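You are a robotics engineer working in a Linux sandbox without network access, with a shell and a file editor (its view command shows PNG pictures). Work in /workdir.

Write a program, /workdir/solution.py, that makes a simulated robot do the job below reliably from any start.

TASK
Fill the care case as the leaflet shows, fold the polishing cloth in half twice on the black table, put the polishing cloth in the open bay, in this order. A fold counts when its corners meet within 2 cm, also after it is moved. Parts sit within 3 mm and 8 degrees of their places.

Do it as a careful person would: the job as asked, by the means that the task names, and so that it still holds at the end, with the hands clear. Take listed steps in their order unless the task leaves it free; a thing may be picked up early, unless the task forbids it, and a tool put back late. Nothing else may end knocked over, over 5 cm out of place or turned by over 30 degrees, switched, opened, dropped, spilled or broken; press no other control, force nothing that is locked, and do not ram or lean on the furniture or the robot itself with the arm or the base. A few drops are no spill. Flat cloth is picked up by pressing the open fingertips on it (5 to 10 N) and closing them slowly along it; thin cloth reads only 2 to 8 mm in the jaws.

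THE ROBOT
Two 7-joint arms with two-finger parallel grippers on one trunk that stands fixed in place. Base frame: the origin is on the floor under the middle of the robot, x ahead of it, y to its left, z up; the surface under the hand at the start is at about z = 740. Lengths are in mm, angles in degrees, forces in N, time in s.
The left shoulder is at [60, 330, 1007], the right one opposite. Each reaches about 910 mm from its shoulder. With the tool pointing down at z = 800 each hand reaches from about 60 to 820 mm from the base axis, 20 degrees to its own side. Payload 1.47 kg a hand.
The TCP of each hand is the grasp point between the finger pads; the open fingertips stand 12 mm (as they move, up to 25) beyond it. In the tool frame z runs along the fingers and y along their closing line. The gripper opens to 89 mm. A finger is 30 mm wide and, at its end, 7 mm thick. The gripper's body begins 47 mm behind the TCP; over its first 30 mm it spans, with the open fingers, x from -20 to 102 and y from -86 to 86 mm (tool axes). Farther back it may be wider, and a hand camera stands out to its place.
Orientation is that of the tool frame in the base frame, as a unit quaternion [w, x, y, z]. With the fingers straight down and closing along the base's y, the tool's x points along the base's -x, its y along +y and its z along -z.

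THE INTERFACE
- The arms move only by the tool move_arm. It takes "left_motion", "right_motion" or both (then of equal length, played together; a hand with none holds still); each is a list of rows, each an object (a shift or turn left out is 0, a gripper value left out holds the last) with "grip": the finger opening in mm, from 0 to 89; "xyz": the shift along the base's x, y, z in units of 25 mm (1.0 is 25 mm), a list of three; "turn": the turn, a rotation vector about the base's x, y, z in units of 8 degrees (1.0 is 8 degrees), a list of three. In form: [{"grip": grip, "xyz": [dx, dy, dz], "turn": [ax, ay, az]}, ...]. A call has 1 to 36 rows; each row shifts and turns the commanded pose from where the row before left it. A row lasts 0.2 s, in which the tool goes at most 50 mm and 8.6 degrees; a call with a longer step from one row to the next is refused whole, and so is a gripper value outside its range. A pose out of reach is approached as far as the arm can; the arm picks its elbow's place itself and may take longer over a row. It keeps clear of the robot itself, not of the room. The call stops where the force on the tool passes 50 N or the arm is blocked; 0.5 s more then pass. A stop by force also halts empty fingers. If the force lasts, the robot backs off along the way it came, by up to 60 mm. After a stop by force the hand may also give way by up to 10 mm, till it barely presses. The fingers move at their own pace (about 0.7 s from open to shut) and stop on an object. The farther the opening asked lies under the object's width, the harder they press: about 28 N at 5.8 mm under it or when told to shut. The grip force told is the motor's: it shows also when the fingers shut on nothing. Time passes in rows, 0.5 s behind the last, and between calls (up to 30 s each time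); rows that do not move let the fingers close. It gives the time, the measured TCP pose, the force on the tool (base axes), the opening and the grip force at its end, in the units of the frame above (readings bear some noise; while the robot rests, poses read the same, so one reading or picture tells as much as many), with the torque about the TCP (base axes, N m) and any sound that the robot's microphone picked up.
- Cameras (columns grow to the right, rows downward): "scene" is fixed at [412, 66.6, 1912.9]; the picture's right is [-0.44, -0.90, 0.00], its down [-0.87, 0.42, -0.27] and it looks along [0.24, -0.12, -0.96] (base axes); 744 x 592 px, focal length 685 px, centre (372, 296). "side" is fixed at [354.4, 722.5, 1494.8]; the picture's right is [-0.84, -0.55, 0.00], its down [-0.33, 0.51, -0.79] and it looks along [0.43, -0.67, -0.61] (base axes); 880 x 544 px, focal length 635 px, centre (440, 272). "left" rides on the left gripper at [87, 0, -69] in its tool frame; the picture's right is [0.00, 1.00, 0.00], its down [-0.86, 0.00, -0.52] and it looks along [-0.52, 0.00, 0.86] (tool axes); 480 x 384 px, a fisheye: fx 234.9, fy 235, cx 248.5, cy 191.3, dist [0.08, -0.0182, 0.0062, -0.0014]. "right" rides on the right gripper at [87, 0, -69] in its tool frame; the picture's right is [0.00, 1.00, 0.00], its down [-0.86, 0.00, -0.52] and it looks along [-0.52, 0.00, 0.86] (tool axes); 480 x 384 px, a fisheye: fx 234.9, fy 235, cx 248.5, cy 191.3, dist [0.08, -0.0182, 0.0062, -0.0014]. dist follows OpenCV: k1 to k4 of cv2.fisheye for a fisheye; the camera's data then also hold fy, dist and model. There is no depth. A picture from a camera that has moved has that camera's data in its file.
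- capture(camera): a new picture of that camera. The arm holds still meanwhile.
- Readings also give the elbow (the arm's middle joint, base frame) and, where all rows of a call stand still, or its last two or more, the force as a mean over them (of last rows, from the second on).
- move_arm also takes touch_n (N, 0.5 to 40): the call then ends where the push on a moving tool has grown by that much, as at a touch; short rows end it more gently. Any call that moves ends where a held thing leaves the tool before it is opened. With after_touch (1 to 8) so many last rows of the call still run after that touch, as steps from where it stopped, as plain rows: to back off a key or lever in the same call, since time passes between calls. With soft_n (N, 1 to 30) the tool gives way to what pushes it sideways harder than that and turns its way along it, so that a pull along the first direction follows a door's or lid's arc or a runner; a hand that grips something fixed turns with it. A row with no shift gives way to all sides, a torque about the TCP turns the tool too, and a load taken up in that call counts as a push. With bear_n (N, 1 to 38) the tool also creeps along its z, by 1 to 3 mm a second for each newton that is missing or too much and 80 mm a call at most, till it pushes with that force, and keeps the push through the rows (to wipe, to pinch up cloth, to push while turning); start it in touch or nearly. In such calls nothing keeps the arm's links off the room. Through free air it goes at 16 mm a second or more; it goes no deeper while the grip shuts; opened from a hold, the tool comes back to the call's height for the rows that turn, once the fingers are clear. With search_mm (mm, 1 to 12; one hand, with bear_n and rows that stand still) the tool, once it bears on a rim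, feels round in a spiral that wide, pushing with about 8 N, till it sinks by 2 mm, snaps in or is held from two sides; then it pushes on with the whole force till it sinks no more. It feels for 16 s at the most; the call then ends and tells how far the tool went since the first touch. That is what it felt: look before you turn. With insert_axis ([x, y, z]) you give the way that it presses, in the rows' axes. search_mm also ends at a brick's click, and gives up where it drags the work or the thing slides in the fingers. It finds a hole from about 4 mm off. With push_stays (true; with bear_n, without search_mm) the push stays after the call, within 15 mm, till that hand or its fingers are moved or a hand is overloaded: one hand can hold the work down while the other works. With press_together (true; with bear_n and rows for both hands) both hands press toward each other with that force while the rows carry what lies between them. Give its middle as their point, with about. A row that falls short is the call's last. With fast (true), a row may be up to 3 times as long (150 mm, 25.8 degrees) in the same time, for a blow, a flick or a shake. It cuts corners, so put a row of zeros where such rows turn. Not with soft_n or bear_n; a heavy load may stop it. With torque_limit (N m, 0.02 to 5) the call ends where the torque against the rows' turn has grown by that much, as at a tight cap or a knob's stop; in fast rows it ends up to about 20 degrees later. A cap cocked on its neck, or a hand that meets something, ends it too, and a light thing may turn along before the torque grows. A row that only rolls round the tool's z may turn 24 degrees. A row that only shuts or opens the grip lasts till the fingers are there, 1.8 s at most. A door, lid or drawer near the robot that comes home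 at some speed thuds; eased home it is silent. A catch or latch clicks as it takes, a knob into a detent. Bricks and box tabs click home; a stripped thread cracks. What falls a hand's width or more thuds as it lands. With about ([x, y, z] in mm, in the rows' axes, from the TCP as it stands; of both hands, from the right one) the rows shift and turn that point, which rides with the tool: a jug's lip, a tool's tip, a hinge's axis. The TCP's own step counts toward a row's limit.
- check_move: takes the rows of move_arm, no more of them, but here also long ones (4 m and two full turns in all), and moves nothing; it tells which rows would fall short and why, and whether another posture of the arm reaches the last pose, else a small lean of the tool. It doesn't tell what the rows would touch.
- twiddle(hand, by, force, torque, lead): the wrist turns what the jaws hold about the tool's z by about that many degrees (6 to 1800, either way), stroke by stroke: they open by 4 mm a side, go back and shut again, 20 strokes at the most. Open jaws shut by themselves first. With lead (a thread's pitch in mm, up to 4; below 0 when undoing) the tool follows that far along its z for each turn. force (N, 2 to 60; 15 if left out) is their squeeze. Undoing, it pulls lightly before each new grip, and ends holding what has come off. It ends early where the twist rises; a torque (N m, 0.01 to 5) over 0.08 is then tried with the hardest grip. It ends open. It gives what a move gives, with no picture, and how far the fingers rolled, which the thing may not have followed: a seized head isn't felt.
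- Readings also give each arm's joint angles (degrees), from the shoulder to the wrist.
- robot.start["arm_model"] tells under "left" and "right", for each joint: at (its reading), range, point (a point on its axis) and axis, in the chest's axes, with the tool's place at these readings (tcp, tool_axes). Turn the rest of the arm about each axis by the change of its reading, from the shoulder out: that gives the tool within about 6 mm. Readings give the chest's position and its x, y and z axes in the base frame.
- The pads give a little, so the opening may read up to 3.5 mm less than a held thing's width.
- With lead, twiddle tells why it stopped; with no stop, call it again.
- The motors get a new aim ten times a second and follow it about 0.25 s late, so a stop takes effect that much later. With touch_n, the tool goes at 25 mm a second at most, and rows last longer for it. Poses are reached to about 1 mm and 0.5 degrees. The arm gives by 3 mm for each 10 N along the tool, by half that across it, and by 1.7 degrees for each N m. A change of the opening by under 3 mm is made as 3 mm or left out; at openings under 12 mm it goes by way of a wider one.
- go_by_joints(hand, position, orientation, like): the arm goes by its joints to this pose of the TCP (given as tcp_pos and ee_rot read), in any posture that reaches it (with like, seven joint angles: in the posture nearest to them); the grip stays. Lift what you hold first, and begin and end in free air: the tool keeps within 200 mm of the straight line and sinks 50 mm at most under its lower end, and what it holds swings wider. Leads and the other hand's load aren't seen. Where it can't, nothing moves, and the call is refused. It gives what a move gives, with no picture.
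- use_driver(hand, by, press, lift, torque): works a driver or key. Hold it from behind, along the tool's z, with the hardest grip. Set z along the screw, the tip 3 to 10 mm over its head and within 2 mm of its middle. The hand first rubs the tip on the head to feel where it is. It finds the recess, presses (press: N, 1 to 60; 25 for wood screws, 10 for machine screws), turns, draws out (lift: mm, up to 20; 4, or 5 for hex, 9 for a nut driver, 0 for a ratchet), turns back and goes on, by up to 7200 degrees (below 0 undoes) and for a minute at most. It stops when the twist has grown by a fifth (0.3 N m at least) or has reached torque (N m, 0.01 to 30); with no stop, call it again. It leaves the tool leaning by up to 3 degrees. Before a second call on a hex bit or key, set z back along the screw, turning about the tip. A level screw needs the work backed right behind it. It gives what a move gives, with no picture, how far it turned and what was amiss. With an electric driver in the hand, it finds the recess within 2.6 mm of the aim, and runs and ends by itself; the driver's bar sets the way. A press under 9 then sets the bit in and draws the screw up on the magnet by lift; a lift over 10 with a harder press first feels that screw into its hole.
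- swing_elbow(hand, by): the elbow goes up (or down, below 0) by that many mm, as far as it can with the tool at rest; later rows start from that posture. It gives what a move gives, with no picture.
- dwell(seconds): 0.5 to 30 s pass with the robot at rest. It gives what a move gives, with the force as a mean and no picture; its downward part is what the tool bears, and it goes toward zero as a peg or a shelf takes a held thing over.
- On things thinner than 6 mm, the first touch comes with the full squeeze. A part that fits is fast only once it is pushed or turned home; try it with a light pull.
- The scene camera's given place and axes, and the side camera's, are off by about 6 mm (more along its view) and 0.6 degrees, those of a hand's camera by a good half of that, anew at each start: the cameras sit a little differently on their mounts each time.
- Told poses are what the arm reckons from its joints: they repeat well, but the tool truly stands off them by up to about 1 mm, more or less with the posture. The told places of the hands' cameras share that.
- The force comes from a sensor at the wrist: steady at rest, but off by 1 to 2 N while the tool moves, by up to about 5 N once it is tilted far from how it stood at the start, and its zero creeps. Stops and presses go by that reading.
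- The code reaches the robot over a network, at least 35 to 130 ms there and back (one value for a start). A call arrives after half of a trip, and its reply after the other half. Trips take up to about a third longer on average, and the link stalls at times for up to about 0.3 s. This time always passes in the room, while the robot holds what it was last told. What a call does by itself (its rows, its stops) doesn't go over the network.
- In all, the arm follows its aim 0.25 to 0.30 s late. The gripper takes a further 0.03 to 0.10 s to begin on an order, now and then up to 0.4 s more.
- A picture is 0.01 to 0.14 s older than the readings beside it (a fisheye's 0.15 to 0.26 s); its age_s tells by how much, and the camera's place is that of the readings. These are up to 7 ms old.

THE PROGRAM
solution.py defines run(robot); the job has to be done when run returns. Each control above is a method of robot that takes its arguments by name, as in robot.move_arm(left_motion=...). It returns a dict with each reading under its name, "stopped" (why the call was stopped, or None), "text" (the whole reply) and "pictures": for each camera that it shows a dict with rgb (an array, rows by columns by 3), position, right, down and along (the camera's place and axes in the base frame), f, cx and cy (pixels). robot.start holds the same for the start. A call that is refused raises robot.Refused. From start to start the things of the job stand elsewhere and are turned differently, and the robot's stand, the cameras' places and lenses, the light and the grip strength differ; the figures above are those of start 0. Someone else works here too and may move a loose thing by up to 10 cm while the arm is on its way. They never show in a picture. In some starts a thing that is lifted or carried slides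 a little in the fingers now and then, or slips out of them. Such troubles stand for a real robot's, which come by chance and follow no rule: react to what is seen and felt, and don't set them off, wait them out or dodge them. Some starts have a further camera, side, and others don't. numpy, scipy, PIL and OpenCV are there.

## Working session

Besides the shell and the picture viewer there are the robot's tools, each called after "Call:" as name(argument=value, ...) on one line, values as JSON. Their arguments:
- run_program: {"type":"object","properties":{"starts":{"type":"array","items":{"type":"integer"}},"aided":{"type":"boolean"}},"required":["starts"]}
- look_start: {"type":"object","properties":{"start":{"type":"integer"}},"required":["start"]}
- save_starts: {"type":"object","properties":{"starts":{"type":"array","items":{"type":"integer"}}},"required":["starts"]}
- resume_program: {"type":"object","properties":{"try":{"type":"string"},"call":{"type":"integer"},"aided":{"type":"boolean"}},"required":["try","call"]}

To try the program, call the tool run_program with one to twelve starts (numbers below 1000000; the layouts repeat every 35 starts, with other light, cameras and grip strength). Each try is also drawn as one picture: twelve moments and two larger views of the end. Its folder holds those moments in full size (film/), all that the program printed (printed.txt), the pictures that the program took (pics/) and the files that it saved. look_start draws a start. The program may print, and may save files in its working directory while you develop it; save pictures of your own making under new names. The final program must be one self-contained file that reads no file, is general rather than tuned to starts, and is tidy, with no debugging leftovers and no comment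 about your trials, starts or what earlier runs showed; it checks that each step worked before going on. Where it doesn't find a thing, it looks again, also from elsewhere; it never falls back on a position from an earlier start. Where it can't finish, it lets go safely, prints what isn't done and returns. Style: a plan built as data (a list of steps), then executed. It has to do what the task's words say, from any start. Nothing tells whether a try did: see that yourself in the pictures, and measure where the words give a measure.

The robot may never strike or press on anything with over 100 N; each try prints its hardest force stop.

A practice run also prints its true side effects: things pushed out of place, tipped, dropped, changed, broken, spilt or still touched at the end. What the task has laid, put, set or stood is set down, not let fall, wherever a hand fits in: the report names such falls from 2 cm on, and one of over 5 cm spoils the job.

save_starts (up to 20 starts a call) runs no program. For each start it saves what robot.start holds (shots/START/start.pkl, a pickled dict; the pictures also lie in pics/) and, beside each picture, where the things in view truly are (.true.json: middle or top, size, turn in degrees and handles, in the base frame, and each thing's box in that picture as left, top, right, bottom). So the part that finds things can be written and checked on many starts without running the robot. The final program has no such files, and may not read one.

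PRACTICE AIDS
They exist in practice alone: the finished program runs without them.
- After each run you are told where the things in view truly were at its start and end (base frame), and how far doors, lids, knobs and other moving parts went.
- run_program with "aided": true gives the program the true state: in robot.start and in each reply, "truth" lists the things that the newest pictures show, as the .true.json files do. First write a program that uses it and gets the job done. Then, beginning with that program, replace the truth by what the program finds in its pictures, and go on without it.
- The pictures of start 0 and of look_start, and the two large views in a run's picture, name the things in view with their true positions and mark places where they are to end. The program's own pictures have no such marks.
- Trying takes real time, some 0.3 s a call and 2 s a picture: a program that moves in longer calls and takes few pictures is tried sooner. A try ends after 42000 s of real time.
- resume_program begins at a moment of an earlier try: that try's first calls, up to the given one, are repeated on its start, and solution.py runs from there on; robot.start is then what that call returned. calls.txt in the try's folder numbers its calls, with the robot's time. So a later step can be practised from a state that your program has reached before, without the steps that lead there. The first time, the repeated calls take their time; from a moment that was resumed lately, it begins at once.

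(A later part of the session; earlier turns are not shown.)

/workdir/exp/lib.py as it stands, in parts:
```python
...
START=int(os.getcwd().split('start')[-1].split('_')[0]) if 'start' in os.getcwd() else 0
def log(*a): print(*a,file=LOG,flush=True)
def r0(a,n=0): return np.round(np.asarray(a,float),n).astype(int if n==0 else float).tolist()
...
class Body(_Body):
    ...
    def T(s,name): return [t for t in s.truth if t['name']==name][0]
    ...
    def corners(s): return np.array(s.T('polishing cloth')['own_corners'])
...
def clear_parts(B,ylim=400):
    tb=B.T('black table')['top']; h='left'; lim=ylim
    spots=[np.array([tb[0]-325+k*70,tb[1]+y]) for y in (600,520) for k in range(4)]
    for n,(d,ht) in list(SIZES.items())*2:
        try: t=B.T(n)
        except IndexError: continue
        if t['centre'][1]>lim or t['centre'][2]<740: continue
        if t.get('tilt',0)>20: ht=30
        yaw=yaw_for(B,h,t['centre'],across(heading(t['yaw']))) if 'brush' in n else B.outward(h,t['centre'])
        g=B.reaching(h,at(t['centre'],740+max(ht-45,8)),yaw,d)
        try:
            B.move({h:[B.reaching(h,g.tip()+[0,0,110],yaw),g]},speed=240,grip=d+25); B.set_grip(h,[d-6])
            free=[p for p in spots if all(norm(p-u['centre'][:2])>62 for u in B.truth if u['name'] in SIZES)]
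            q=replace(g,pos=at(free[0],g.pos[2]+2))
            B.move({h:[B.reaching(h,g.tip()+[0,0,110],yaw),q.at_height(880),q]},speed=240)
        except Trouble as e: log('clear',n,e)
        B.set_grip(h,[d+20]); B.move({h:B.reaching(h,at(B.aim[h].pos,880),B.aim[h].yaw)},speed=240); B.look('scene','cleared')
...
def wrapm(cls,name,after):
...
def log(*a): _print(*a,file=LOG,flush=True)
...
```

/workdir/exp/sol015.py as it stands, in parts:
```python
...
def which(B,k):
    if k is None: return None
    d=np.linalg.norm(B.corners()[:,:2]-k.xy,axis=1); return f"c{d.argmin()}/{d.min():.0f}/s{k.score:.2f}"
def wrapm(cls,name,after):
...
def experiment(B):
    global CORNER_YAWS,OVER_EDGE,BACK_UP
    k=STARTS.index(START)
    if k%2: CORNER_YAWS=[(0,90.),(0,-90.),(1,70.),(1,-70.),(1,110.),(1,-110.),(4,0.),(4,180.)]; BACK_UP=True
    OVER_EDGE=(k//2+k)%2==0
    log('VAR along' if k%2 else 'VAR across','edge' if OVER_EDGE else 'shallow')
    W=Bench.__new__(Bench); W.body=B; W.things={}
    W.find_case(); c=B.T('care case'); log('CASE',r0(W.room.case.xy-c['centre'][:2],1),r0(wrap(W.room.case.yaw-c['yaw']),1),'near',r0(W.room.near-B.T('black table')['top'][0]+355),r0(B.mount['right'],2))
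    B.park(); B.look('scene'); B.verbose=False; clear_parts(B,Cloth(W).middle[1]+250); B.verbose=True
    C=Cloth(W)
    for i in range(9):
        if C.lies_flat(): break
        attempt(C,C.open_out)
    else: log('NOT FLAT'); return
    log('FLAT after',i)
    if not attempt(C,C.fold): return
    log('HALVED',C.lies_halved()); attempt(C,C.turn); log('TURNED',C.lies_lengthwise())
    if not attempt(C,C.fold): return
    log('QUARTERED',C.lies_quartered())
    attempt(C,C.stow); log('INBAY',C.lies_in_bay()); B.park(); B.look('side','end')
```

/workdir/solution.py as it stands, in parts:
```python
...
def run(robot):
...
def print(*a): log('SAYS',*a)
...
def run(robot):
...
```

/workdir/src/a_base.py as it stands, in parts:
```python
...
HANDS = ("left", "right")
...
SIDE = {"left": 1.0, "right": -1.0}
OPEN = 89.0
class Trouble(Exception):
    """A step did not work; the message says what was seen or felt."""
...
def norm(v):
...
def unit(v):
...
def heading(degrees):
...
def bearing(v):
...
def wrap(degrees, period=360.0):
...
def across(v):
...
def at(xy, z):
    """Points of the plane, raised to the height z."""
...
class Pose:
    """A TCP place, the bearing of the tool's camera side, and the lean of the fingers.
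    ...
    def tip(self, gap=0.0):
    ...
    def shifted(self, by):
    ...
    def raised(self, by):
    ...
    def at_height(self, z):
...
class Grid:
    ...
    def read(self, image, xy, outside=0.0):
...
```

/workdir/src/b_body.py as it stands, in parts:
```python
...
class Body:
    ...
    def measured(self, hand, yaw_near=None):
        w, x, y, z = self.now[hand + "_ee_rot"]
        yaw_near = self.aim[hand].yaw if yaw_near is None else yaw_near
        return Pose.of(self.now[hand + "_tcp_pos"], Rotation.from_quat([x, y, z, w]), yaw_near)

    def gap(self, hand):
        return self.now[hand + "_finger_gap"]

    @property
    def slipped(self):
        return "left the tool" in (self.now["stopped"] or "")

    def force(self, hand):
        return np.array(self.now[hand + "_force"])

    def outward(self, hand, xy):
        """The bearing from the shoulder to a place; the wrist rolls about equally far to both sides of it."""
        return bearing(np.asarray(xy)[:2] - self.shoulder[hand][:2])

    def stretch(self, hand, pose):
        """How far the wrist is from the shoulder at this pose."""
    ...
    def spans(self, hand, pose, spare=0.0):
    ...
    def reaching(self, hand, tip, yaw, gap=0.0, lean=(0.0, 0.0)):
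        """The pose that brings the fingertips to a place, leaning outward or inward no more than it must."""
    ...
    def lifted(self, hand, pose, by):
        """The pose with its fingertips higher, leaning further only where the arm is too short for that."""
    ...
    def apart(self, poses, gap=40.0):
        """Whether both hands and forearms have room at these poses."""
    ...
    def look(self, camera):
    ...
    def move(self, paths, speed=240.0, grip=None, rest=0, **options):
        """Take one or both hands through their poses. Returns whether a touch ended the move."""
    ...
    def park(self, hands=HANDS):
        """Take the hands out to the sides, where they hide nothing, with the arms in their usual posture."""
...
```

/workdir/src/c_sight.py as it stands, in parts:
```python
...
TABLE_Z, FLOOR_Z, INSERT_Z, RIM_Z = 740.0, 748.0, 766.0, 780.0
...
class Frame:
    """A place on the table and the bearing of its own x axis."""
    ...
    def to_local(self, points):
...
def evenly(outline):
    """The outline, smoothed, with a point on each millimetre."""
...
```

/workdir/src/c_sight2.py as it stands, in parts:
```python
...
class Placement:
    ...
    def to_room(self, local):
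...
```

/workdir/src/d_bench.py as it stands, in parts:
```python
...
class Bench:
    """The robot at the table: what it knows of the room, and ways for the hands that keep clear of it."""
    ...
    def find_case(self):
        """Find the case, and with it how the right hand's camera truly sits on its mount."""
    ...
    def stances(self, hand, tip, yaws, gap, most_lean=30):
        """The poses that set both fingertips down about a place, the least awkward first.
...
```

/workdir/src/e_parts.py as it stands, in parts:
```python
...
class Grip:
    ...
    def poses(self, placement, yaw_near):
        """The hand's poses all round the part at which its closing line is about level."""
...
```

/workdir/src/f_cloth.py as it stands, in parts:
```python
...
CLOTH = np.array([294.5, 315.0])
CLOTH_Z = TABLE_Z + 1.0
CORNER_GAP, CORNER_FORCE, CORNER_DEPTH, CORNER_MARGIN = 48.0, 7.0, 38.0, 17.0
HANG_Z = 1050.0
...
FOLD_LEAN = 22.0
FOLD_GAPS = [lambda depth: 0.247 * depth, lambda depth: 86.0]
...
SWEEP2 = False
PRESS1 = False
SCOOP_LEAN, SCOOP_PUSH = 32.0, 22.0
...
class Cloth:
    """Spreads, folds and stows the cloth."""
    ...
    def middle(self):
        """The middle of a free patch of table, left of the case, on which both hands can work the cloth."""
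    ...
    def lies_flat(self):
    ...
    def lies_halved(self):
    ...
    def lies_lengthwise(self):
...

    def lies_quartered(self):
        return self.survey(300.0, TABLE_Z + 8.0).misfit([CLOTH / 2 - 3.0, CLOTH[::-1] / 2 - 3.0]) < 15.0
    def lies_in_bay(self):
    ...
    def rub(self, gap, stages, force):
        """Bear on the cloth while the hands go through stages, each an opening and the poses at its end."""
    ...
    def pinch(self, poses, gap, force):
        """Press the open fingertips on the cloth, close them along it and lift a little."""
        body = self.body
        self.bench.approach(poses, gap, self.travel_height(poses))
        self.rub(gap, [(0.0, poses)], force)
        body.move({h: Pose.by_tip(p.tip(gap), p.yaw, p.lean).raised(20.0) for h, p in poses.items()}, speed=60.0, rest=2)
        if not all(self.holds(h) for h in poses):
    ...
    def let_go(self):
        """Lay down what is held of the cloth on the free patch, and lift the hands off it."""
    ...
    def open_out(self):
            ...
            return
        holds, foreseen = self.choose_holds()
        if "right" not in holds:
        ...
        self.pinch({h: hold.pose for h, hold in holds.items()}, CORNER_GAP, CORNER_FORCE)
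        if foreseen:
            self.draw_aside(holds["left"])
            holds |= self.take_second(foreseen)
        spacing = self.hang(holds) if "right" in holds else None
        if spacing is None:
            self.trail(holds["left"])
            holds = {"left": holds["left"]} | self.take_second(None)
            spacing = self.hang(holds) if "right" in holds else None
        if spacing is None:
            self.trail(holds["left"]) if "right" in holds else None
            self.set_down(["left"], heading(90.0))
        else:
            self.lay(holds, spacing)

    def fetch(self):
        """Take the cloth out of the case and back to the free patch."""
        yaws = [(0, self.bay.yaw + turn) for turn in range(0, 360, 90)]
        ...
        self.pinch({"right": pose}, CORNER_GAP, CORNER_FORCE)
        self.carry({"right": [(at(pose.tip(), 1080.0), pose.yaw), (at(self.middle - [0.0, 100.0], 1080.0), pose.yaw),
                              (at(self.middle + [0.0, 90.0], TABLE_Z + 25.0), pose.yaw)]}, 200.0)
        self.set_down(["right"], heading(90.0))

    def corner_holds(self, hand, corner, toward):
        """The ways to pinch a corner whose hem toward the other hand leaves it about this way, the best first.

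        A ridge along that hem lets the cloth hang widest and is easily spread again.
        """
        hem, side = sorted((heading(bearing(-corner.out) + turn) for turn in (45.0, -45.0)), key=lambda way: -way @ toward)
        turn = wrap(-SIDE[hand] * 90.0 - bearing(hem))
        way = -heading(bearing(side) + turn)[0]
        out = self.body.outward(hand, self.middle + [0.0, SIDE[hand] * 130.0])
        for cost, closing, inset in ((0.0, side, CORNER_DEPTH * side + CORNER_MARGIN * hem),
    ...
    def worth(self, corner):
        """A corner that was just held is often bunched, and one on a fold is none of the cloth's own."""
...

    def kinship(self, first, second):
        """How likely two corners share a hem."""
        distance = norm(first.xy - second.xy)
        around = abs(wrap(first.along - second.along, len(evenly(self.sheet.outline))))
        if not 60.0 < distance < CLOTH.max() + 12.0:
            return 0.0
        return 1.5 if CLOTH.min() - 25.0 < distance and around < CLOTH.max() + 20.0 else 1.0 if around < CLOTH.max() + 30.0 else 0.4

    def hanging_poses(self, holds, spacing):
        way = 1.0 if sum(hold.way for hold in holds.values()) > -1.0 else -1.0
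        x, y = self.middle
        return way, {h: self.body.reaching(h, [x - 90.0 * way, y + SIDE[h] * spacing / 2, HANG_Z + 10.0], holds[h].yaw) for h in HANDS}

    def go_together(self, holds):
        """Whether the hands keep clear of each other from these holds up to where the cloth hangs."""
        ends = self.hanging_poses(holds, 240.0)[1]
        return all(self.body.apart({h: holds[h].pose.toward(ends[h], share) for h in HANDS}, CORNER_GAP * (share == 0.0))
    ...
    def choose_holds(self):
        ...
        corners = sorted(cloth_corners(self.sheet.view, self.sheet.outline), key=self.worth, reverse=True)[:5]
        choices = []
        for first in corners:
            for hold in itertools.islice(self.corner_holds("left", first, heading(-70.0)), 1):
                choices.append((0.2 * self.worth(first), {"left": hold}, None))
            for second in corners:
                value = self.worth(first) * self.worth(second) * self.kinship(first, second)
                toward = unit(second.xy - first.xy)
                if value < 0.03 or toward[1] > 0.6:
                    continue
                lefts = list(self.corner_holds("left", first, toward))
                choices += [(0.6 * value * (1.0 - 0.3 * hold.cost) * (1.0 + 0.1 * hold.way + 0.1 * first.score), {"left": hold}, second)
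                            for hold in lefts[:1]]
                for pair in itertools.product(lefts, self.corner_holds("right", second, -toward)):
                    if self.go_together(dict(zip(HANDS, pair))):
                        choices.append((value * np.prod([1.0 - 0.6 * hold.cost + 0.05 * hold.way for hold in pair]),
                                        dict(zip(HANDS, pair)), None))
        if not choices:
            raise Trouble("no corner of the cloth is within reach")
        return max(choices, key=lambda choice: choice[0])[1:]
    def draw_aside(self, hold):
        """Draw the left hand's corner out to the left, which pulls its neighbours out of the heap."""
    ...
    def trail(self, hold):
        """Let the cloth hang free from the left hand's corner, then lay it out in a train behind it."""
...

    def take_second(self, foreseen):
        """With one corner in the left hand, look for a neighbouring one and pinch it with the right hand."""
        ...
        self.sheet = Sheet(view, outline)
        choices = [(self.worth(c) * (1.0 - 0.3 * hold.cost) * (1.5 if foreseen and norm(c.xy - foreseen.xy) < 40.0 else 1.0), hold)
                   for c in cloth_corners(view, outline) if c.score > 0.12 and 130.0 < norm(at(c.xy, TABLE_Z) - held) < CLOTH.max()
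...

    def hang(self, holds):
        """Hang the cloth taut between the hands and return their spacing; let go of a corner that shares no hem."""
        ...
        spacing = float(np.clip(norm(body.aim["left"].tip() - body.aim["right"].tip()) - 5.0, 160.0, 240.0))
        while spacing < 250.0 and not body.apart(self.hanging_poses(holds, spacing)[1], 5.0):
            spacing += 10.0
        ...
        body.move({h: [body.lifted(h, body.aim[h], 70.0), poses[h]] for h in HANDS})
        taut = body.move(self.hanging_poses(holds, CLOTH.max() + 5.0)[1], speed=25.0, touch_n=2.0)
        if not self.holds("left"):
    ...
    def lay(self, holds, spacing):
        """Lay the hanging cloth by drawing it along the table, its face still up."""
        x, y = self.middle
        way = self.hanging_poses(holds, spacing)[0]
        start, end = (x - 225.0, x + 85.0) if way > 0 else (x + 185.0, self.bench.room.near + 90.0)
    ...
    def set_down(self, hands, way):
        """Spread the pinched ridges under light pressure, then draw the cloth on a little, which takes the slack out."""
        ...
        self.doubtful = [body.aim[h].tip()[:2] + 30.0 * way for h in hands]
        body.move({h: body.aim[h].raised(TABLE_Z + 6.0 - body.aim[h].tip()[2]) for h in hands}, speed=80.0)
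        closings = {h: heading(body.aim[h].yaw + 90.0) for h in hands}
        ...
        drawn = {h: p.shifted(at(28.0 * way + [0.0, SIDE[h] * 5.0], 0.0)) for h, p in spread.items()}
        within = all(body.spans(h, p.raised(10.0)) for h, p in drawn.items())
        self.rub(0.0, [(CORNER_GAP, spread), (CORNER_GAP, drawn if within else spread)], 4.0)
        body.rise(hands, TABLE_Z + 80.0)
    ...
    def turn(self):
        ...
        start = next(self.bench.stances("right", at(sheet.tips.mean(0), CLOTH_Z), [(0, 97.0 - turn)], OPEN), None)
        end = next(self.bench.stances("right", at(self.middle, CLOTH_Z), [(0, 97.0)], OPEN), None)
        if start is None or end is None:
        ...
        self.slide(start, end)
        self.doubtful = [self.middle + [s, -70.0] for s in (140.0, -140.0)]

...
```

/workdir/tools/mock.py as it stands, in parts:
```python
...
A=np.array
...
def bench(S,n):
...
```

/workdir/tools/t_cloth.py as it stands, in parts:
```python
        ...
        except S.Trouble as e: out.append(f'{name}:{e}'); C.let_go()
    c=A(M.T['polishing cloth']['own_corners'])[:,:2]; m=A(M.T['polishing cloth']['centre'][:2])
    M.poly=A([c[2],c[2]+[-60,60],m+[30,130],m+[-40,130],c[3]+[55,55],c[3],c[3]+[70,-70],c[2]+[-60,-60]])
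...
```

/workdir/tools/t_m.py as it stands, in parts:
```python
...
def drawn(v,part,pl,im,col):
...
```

```bash
cd /workdir; python - <<'EOF'
p='/workdir/src/f_cloth.py'; s=open(p).read()
def rep(a,b):
    global s
    assert s.count(a)==1,(s.count(a),a); s=s.replace(a,b)
rep('''def corner_holds(self, hand, corner, toward):
        """The ways to pinch a corner whose hem toward the other hand leaves it about this way, the best first.

        A ridge along that hem lets the cloth hang widest and is easily spread again.
        """
        hem, side = sorted((heading(bearing(-corner.out) + turn) for turn in (45.0, -45.0)), key=lambda way: -way @ toward)
        turn = wrap(-SIDE[hand] * 90.0 - bearing(hem))
        way = -heading(bearing(side) + turn)[0]
''','''def corner_holds(self, hand, corner, way):
        """The ways to pinch a corner of a cloth that is to be laid this way, the best first.

        A ridge along the hem between the hands lets the cloth hang widest and is easily spread again.
        """
        hem, side = (heading(bearing(-corner.out) + SIDE[hand] * way * turn) for turn in (45.0, -45.0))
        turn = wrap(-SIDE[hand] * 90.0 - bearing(hem))
''')
rep('''    def kinship(self, first, second):
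        """How likely two corners share a hem."""
        distance = norm(first.xy - second.xy)
        around = abs(wrap(first.along - second.along, len(evenly(self.sheet.outline))))
        if not 60.0 < distance < CLOTH.max() + 12.0:
            return 0.0
''','''    def kinship(self, first, second, way):
        """How likely two corners share a hem that runs clockwise (way 1) or counterclockwise from the first."""
        distance, girth = norm(first.xy - second.xy), len(evenly(self.sheet.outline))
        around = way * (first.along - second.along) % girth
        if not 60.0 < distance < CLOTH.max() + 12.0 or around > 0.55 * girth:
            return 0.0
''')
rep('''        way = 1.0 if sum(hold.way for hold in holds.values()) > -1.0 else -1.0
        x, y = self.middle
        return way, {h: self.body.reaching(h, [x - 90.0 * way, y + SIDE[h] * spacing / 2, HANG_Z + 10.0], holds[h].yaw) for h in HANDS}
''','''        x, y = self.middle
        return {h: self.body.reaching(h, [x - 90.0 * hold.way, y + SIDE[h] * spacing / 2, HANG_Z + 10.0], hold.yaw)
                for h, hold in holds.items()}
''')
s=s.replace('self.hanging_poses(holds, 240.0)[1]','self.hanging_poses(holds, 240.0)').replace('self.hanging_poses(holds, spacing)[1]','self.hanging_poses(holds, spacing)').replace('CLOTH.max() + 5.0)[1]','CLOTH.max() + 5.0)').replace('way = self.hanging_poses(holds, spacing)[0]','way = holds["left"].way')
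a=s.index('        for first in corners:\n            for hold in itertools.islice'); b=s.index('        if not choices:\n            raise Trouble("no corner')
s=s[:a]+'''        for first, way in itertools.product(corners, (1.0, -1.0)):
            lefts = list(self.corner_holds("left", first, way))
            single = {"left": lefts[0]} if lefts else None
            ease = (1.0 - 0.3 * lefts[0].cost) * (1.0 + 0.1 * way) if lefts else 0.0
            choices += [(0.2 * ease * self.worth(first), single, None)] * len(lefts[:1])
            for second in corners if lefts else ():
                value = self.worth(first) * self.worth(second) * self.kinship(first, second, way)
                if value < 0.03 or unit(second.xy - first.xy)[1] > 0.6:
                    continue
                choices.append((0.6 * value * ease * (1.0 + 0.1 * first.score), single, second))
                for pair in itertools.product(lefts, self.corner_holds("right", second, way)):
                    if self.go_together(dict(zip(HANDS, pair))):
                        choices.append((value * np.prod([1.0 - 0.6 * hold.cost + 0.05 * way for hold in pair]),
                                        dict(zip(HANDS, pair)), None))
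'''+s[b:]
a=s.index('        if foreseen:\n'); b=s.index('    def fetch(')
s=s[:a]+'''        if foreseen:
            self.draw_aside(holds["left"])
            holds = self.take_second(holds["left"], foreseen)
        spacing = self.hang(holds)
        if spacing is None:
            self.trail(holds["left"])
            holds = self.take_second(holds["left"], None)
            spacing = self.hang(holds)
        if spacing is not None:
            self.lay(holds, spacing)
            return
        if "right" in holds:
            self.trail(holds["left"])
        self.set_down(["left"], heading(90.0))

'''+s[b:]
rep('def take_second(self, foreseen):','def take_second(self, first, foreseen):')
a=s.index('        choices = [(self.worth(c) * (1.0 - 0.3'); b=s.index('    def hang(')
s=s[:a]+'''        choices = []
        for corner in cloth_corners(view, outline):
            if corner.score > 0.12 and 130.0 < norm(at(corner.xy, TABLE_Z) - held) < CLOTH.max():
                way = 1.0 if across(held[:2] - corner.xy) @ (self.sheet.centre - corner.xy) > 0.0 else -1.0
                value = (self.worth(corner) * (1.0 if way == first.way else 0.7)
                         * (1.5 if foreseen and norm(corner.xy - foreseen.xy) < 40.0 else 1.0))
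                choices += [(value * (1.0 - 0.3 * hold.cost), hold) for hold in self.corner_holds("right", corner, way)
                            if body.apart({"left": body.aim["left"], "right": hold.pose}, CORNER_GAP)]
        if not choices:
            return {"left": first}
        second = max(choices, key=lambda choice: choice[0])[1]
        self.pinch({"right": second.pose}, CORNER_GAP, CORNER_FORCE)
        yaw = np.clip(first.yaw + 45.0 * (first.way - second.way), -135.0, 120.0)
        return {"left": replace(first, yaw=float(yaw), way=second.way), "right": second}

'''+s[b:]
rep('''        body = self.body
        spacing = float(np.clip(norm(body.aim["left"].tip()''','''        body = self.body
        if "right" not in holds:
            return None
        spacing = float(np.clip(norm(body.aim["left"].tip()''')
rep('''(at(self.middle - [0.0, 100.0], 1080.0), pose.yaw),
                              (at(self.middle + [0.0, 90.0], TABLE_Z + 25.0), pose.yaw)]}, 200.0)''','''(at(self.middle - [30.0, 110.0], 1080.0), pose.yaw),
                              (at(self.middle + [-30.0, 50.0], TABLE_Z + 25.0), pose.yaw)]}, 200.0)''')
rep('''        body.move({h: body.aim[h].raised(TABLE_Z + 6.0 - body.aim[h].tip()[2]) for h in hands}, speed=80.0)''','''        body.move({h: body.lifted(h, body.aim[h], TABLE_Z + 6.0 - body.aim[h].tip()[2]) for h in hands}, speed=80.0)''')
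rep('''        within = all(body.spans(h, p.raised(10.0)) for h, p in drawn.items())
        self.rub(0.0, [(CORNER_GAP, spread), (CORNER_GAP, drawn if within else spread)], 4.0)''','''        stages = [poses for poses in (spread, drawn) if all(body.spans(h, p, -4.0) for h, p in poses.items())]
        self.rub(0.0, [(CORNER_GAP, poses) for poses in stages or [{h: body.aim[h] for h in hands}]], 4.0)''')
rep('''        x, y = self.middle
        leg, end''','''        x, y = self.narrow_middle if second else self.middle
        leg, end''')
rep('at(self.middle, CLOTH_Z), [(0, 97.0)]','at(self.narrow_middle, CLOTH_Z), [(0, 97.0)]')
rep('[self.middle + [s, -70.0]','[self.narrow_middle + [s, -70.0]')
rep('''    @property
    def bay(self):''','''    @property
    def narrow_middle(self):
        """The halved cloth needs less room, and lies more nearly between the arms."""
        return self.middle - [0.0, min(self.middle[1], 55.0)]

    @property
    def bay(self):''')
open(p,'w').write(s)
EOF
cat > exp/e10.py <<'EOF'
def spread_(B):
    c=B.corners(); return r0([norm(c[i]-c[j]) for i,j in ((0,1),(1,2),(2,3),(3,0),(0,2),(1,3))])
def which(B,xy):
    if xy is None: return None
    d=np.linalg.norm(B.corners()[:,:2]-xy[:2],axis=1); return f"c{d.argmin()}/{d.min():.0f}"
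def hs(B,holds): return [f"{h[0]}:{which(B,x.pose.tip())} cost{x.cost} way{x.way:.0f} y{x.pose.yaw:.0f}>{x.yaw:.0f} l{norm(x.pose.lean):.0f}" for h,x in holds.items()]
def state(B):
    t=B.T('polishing cloth'); return f"true {spread_(B)} open {t['lies_open']} top {t['top_z']} t{B.now['time']:.0f} r{time.time()-T0:.0f}"
wrapm(Cloth,'choose_holds',lambda s,r:log('CHOSE',hs(s.body,r[0]),r[1] and which(s.body,r[1].xy)))
wrapm(Cloth,'take_second',lambda s,r,*a:log('SECOND',hs(s.body,r)))
wrapm(Cloth,'pinch',lambda s,r,p,*a:log('PINCH',r0(a,1),[s.body.gap(h) for h in p]))
wrapm(Cloth,'hang',lambda s,r,t:len(t)>1 and log('HANG',r and round(r),[s.body.gap(h) for h in HANDS]))
wrapm(Cloth,'smooth',lambda s,r,t:log('SMOOTH',t))
wrapm(Cloth,'trail',lambda s,r,t:log('TRAIL'))
wrapm(Cloth,'scoop',lambda s,r,*a:log('SCOOP',a,s.body.gap('right')))
wrapm(Cloth,'survey',lambda s,r,*a:log('SEEN',r0(r.sides),round(r.cover,2),state(s.body)))
_corners=cloth_corners
def cloth_corners(view,outline):
    cs=_corners(view,outline); T=BB.corners()[:,:2]
    log('  CORNERS',[f"{which(BB,c.xy)}/s{c.score:.2f}" for c in cs[:5]])
    if not AIDED: return cs
    return [replace(c,score=max(c.score,.5)) if np.linalg.norm(T-c.xy,axis=1).min()<10 else replace(c,score=.3*c.score) for c in cs]
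def attempt(C,f,*a):
    if time.time()-T0>LIMIT: raise TimeoutError
    try: f(*a); return True
    except Trouble as e:
        log('TROUBLE',f.__name__,e)
        try: C.let_go()
        except Trouble as e: log('TROUBLE2',e)
        return False
def profile(C,tag):
    B=C.body; c=np.array(B.T('polishing cloth')['centre'])
    pose=Pose(np.array([c[0]-35,c[1]+190,806.]),90.,np.array([0.,-42.]))
    try:
        B.move({'left':[pose.at_height(900),pose]},grip=OPEN,rest=2); B.look('left',tag)
    except Trouble as e: log('PROFILE',e)
def away(C):
    B=C.body; B.move({'left':B.aim['left'].shifted([0,60,110])})
def rel(B,tag):
    c=B.corners(); log(tag,'rel',r0(c-c.mean(0)),'max',max(spread_(B)))
def pairs(B):
    c=B.corners(); k=np.argsort([norm(c[0]-c[j]) for j in range(4)]); o=[]
    for a,b in (k[:2],k[2:]):
        a,b=(a,b) if c[a][2]>c[b][2] else (b,a); o.append((int(c[a][1]),r0(c[a]-c[b])))
    log('PAIRS top-bottom',sorted(o))
def experiment(B):
    global BB,AIDED,SWEEP2,PRESS1,FOLD_LEAN,SCOOP_LEAN,SCOOP_PUSH,CORNER_GAP
    BB=B; V=VARS[START]; AIDED=V['aided']; log('VAR',V)
    W=Bench(B.robot); W.body=B; W.find_case(); W.room.near=B.T('black table')['top'][0]-355
    B.park(); B.look('scene'); B.verbose=False; clear_parts(B,Cloth(W).middle[1]+380); B.verbose=True
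    C=Cloth(W); log('MIDDLE',r0(C.middle),W.room.near,r0(C.bay.xy),r0(C.bay.yaw))
    def watch():
        if abs(B.aim['left'].lean[1])>30: B.look('left','watch')
    C.watch=watch
    G={'1':lambda d:44.,'4':lambda d:.247*d,'4+':lambda d:d/4+6}
    try:
        for cycle in range(4):
            FOLD_GAPS[:]=[G[V['g1']],lambda d:V['g2']]; PRESS1=V['press']; FOLD_LEAN=V['lean']; SWEEP2=V['stow'] in('ridge','edge'); SCOOP_LEAN=V.get('sl',32.)
            for i in range(14):
                try:
                    if C.lies_flat(): break
                except Trouble as e: log('TROUBLE survey',e); C.let_go(); continue
                attempt(C,C.open_out)
            else: log('NOT FLAT'); return
            log('FLAT after',i,state(B))
            if not attempt(C,C.fold,False): continue
            log('HALVED',C.lies_halved(),state(B)); pairs(B); profile(C,'halved'); away(C)
            if sorted(spread_(B))[1]>25: continue
            attempt(C,C.turn); log('TURNED',C.lies_lengthwise(),round(C.sheet.frame.yaw)); pairs(B)
            if not attempt(C,C.fold,True): continue
            log('QUARTERED',C.lies_quartered(),state(B)); rel(B,'Q')
            if V['stow']=='edge':
                mid=C.sheet.tips.mean(0); depth=mid[0]-C.sheet.tips[[0,3],0].mean()
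                st=lambda xy,yaw:next(W.stances('right',at(xy,CLOTH_Z),[(0,yaw)],OPEN))
                attempt(C,C.slide,st(mid,C.sheet.frame.yaw),st([W.room.near-24+depth,mid[1]],0.))
                C.sheet.tips=Frame(np.array([W.room.near-24+depth,mid[1]]),0.).to_room(Frame(mid,C.sheet.frame.yaw).to_local(C.sheet.tips)); B.look('scene','slid'); rel(B,'SLID')
            profile(C,'quartered')
            if V['stow']=='ridge': ok=attempt(C,C.stow_ridge)
            else: ok=attempt(C,C.stow,V['stow']=='edge')
            away(C)
            if not ok and C.lies_quartered(): rel(B,'Q2'); ok=attempt(C,C.stow_ridge)
            log('INBAY',C.lies_in_bay(),state(B)); rel(B,'B')
    except TimeoutError: log('TIME')
EOF
cat > exp/v20.py <<'EOF'
LIMIT=3900
_V=[(1,1,'4',86,0,22,'scoop',32),(4,0,'1',86,0,22,'scoop',22),(5,1,'4+',86,1,22,'scoop',40),(7,1,'1',78,1,22,'edge',35),
    (6,0,'4',78,1,22,'ridge',0),(8,0,'4+',86,0,15,'edge',35),(12,1,'4',86,1,28,'scoop',32),(20,1,'1',86,1,15,'ridge',0),
    (13,0,'4+',78,0,28,'scoop',32),(16,1,'4+',86,0,22,'ridge',0),(17,0,'4',86,1,22,'scoop',40),(0,1,'4',86,0,22,'edge',42)]
VARS={v[0]:dict(zip(('aided','g1','g2','press','lean','stow','sl'),v[1:])) for v in _V}
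EOF
cat > b.sh <<'EOF'
#!/bin/bash
cd /workdir; ./build.sh src/a_base.py src/b_body.py src/c_sight.py src/c_sight2.py src/d_bench.py src/e_parts.py src/f_cloth.py src/g_plan.py "$@"
EOF
chmod +x b.sh; ./b.sh exp/lib.py exp/e10.py exp/v20.py
cd tools; (timeout 500 python t_cloth.py 0 1 3 4 6 8  > /tmp/a.txt 2>&1 &) ; timeout 500 python t_cloth.py 29 12 13 17 20 34 2 > /tmp/b.txt 2>&1; cat /tmp/a.txt /tmp/b.txt
```

```text
0 445.0 [625.  33.] 8 ['l(0.0,-1,-90)+', 'l(0.0,-1,90)r(0.0,-1,-90)', 'l(0.0,1,90)r(0.0,1,-90)'] {'close@hang': 1, 'close@pinch': 1, 'right stretch@stow_ridge': 654}
1 395.0 [575.  94.] 6 ['l(0.0,1,-90)r(0.0,1,-90)', 'l(0.0,-1,90)r(0.0,-1,-90)', 'l(0.0,1,90)r(0.0,1,-90)'] {'left roll@park': 174}
3 295.0 [475. 221.] 8 ['l(0.0,1,-90)r(0.0,1,-90)', 'l(0.0,-1,90)r(0.0,-1,-90)', 'l(0.0,1,90)r(0.0,1,-90)'] {'left roll@park': 175}
4 295.0 [475.  20.] 7 ['l(0.0,1,90)r(0.0,1,-90)', 'l(0.0,-1,90)r(0.0,-1,-90)', 'l(0.0,1,90)r(0.0,1,-90)'] {}
6 345.0 [525.  20.] 7 ['l(0.0,1,-90)r(0.0,1,-90)', 'l(0.0,-1,90)r(0.0,-1,-90)', 'l(0.0,1,90)r(0.0,1,-90)'] {'right roll@park': 176}
8 395.0 [575. 154.] 7 ['l(0.0,1,90)r(0.0,1,90)', 'l(0.0,-1,90)r(0.0,-1,-90)', 'l(0.0,1,90)r(0.0,1,-90)'] {}
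29 195.0 [435.  20.] 6 ['l(0.0,1,90)r(0.0,1,-90)', 'l(0.0,-1,90)r(0.0,-1,-90)', 'l(0.0,1,90)r(0.0,1,-90)'] {}
12 345.0 [525.  20.] 7 ['l(0.0,1,90)+', 'l(0.0,-1,90)r(0.0,-1,-90)', 'l(0.0,1,90)r(0.0,1,-90)'] {'close@hang': 1}
13 345.0 [525.  66.] 7 ['l(0.0,1,90)r(0.0,1,90)', 'l(0.0,-1,90)r(0.0,-1,-90)', 'l(0.0,1,90)r(0.0,1,-90)'] {}
17 395.0 [575. 174.] 7 ['l(0.0,1,90)r(0.0,1,-90)', 'l(0.0,-1,90)r(0.0,-1,-90)', 'l(0.0,1,90)r(0.0,1,-90)'] {}
20 295.0 [475.  75.] 7 ['l(0.0,1,90)r(0.0,1,-90)', 'l(0.0,-1,90)r(0.0,-1,-90)', 'l(0.0,1,90)r(0.0,1,-90)'] {}
34 445.0 [625.  59.] 8 ['l(0.0,1,90)r(0.0,1,90)', 'l(0.0,-1,90)r(0.0,-1,-90)', 'l(0.0,1,90)r(0.0,1,-90)'] {}
2 445.0 [625.  28.] 7 ['l(0.0,1,90)r(0.0,1,90)', 'l(0.0,-1,90)r(0.0,-1,-90)', 'l(0.0,1,90)r(0.0,1,-90)'] {'right stretch@stow_ridge': 645}
```

```bash
cd /workdir; cat > tools/dry.py <<'EOF'
# dry run of a built experiment (solution.py) on the mock, to catch Python errors
from mock import *
import types, tempfile, itertools
n=int(sys.argv[1]); d=tempfile.mkdtemp()+f'/x_start{n}'; os.makedirs(d+'/pics'); os.chdir(d)
for c in ('scene','left','right','side'): open(f'pics/0_{c}.png','w')
S=types.ModuleType('S'); sys.modules['S']=S; exec(compile(open('/workdir/solution.py').read(),'src/sol','exec'),S.__dict__)
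def rect(c,h,yaw): return S.Frame(A(c,float),yaw).to_room(A([[-1,1],[1,1],[1,-1],[-1,-1]])*h)
M,W0=bench(S,n); M.start['truth']=list(M.T.values())
def fc(s): s.room=W0.room; s.things=W0.things; M.bench=s
S.Bench.find_case=fc; S.clear_parts=lambda *a:0; M.poly=rect([550,50],A([100,100]),20)
def shape(poly,cs): M.poly=poly; M.T['polishing cloth']['own_corners']=S.at(cs,742).tolist(); M.T['polishing cloth']['centre']=[*poly.mean(0),742]
shape(M.poly,M.poly)
def after(name,f):
    g=getattr(S.Cloth,name)
    def h(s,*a):
        r=g(s,*a); f(s,*a); return r
    setattr(S.Cloth,name,h)
cnt=itertools.count()
def flat(s,*a): p=rect(s.middle,S.CLOTH/2,2); shape(p,p)
def fold(s,second):
    p=rect(s.middle,S.CLOTH/[4,4 if second else 2]-1.5,2); shape(p,p[[1,1,1,1]] if second else p[[1,1,2,2]])
def turn(s): p=rect(s.middle,S.CLOTH[::-1]/[2,4]-1.5,-4); shape(p,p[[1,1,0,0]])
def bay(s,*a):
    p=rect(s.bay.xy,S.CLOTH/4,s.bay.yaw); shape(p,p[[1,1,1,1]])
    if next(cnt)>0: S.LIMIT=0
def fetch(s): p=rect(s.middle,A([100,100]),20); shape(p,p)
for k,f in dict(lay=flat,fold=fold,turn=turn,stow=bay,fetch=fetch,**({'stow_ridge':bay} if hasattr(S.Cloth,'stow_ridge') else {})).items(): after(k,f)
S.run(M)
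print(''.join(l for l in open('log.txt') if not l.startswith(('  [','  pic')))[-int(os.environ.get('TAIL',1500)):]); print(M.warn)
EOF
cd tools; python dry.py 1; TAIL=500 python dry.py 7;  TAIL=400 python dry.py 6
```

```text
 159, 148] 0.26 true [0, 0, 0, 0, 0, 0] open 0.3 top 792.0 t177 r4
PINCH [48.0, 7.0] [2.5]
SEEN [200, 201, 202, 201] 0.44 true [200, 200, 200, 200, 283, 283] open 0.3 top 792.0 t201 r4
  CORNERS ['c0/2/s1.00', 'c3/2/s1.00', 'c2/1/s1.00', 'c1/2/s1.00']
CHOSE ['l:c1/40 cost0.0 way1 y110>90 l0', 'r:c2/41 cost0.0 way1 y-69>-90 l0'] None
PINCH [48.0, 7.0] [2.5, 2.5]
HANG 257 [2.5, 2.5]
SEEN [296, 317, 295, 316] 1.01 true [294, 315, 294, 315, 431, 431] open 0.3 top 792.0 t238 r5
FLAT after 2 true [294, 315, 294, 315, 431, 431] open 0.3 top 792.0 t238 r5
PINCH [72.7, 10.0] [2.5, 2.5]
SEEN [142, 311, 145, 313] 0.49 true [0, 312, 0, 312, 312, 312] open 0.3 top 792.0 t270 r5
HALVED True true [0, 312, 0, 312, 312, 312] open 0.3 top 792.0 t270 r5
PAIRS top-bottom [(-59, [0, 0, 0]), (252, [0, 0, 0])]
SEEN [312, 144, 313, 145] 0.49 true [0, 312, 0, 312, 312, 312] open 0.3 top 792.0 t296 r6
TURNED True -4
PAIRS top-bottom [(154, [0, 0, 0]), (176, [0, 0, 0])]
PINCH [86.0, 11.0] [2.5, 2.5]
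SEEN [143, 152, 143, 153] 0.23 true [0, 0, 0, 0, 0, 0] open 0.3 top 792.0 t329 r6
QUARTERED True true [0, 0, 0, 0, 0, 0] open 0.3 top 792.0 t329 r6
Q rel [[0, 0, 0], [0, 0, 0], [0, 0, 0], [0, 0, 0]] max 0
SCOOP (False,) 2.5
SEEN [150, 141, 151, 142] 0.23 true [0, 0, 0, 0, 0, 0] open 0.3 top 792.0 t367 r7
INBAY True true [0, 0, 0, 0, 0, 0] open 0.3 top 792.0 t367 r7
B rel [[0, 0, 0], [0, 0, 0], [0, 0, 0], [0, 0, 0]] max 0
SEEN [157, 148, 159, 148] 0.26 true [0, 0, 0, 0, 0, 0] open 0.3 top 792.0 t369 r7
TIME

{('left roll', 'park'): 174}
.0 t356 r7
QUARTERED True true [0, 0, 0, 0, 0, 0] open 0.2 top 803.0 t356 r7
Q rel [[0, 0, 0], [0, 0, 0], [0, 0, 0], [0, 0, 0]] max 0
SLID rel [[0, 0, 0], [0, 0, 0], [0, 0, 0], [0, 0, 0]] max 0
SCOOP (True,) 2.5
SEEN [141, 151, 141, 151] 0.23 true [0, 0, 0, 0, 0, 0] open 0.2 top 803.0 t407 r8
INBAY True true [0, 0, 0, 0, 0, 0] open 0.2 top 803.0 t407 r8
B rel [[0, 0, 0], [0, 0, 0], [0, 0, 0], [0, 0, 0]] max 0
SEEN [148, 158, 147, 158] 0.26 true [0, 0, 0, 0, 0, 0] open 0.2 top 803.0 t409 r9
TIME

{}
pen 0.26 top 794.0 t346 r7
Q rel [[0, 0, 0], [0, 0, 0], [0, 0, 0], [0, 0, 0]] max 0
PINCH [86.0, 12.0] [2.5]
SEEN [142, 150, 140, 152] 0.23 true [0, 0, 0, 0, 0, 0] open 0.26 top 794.0 t385 r7
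INBAY True true [0, 0, 0, 0, 0, 0] open 0.26 top 794.0 t385 r7
B rel [[0, 0, 0], [0, 0, 0], [0, 0, 0], [0, 0, 0]] max 0
SEEN [148, 159, 148, 158] 0.26 true [0, 0, 0, 0, 0, 0] open 0.26 top 794.0 t387 r7
TIME

{('right roll', 'park'): 176}
```

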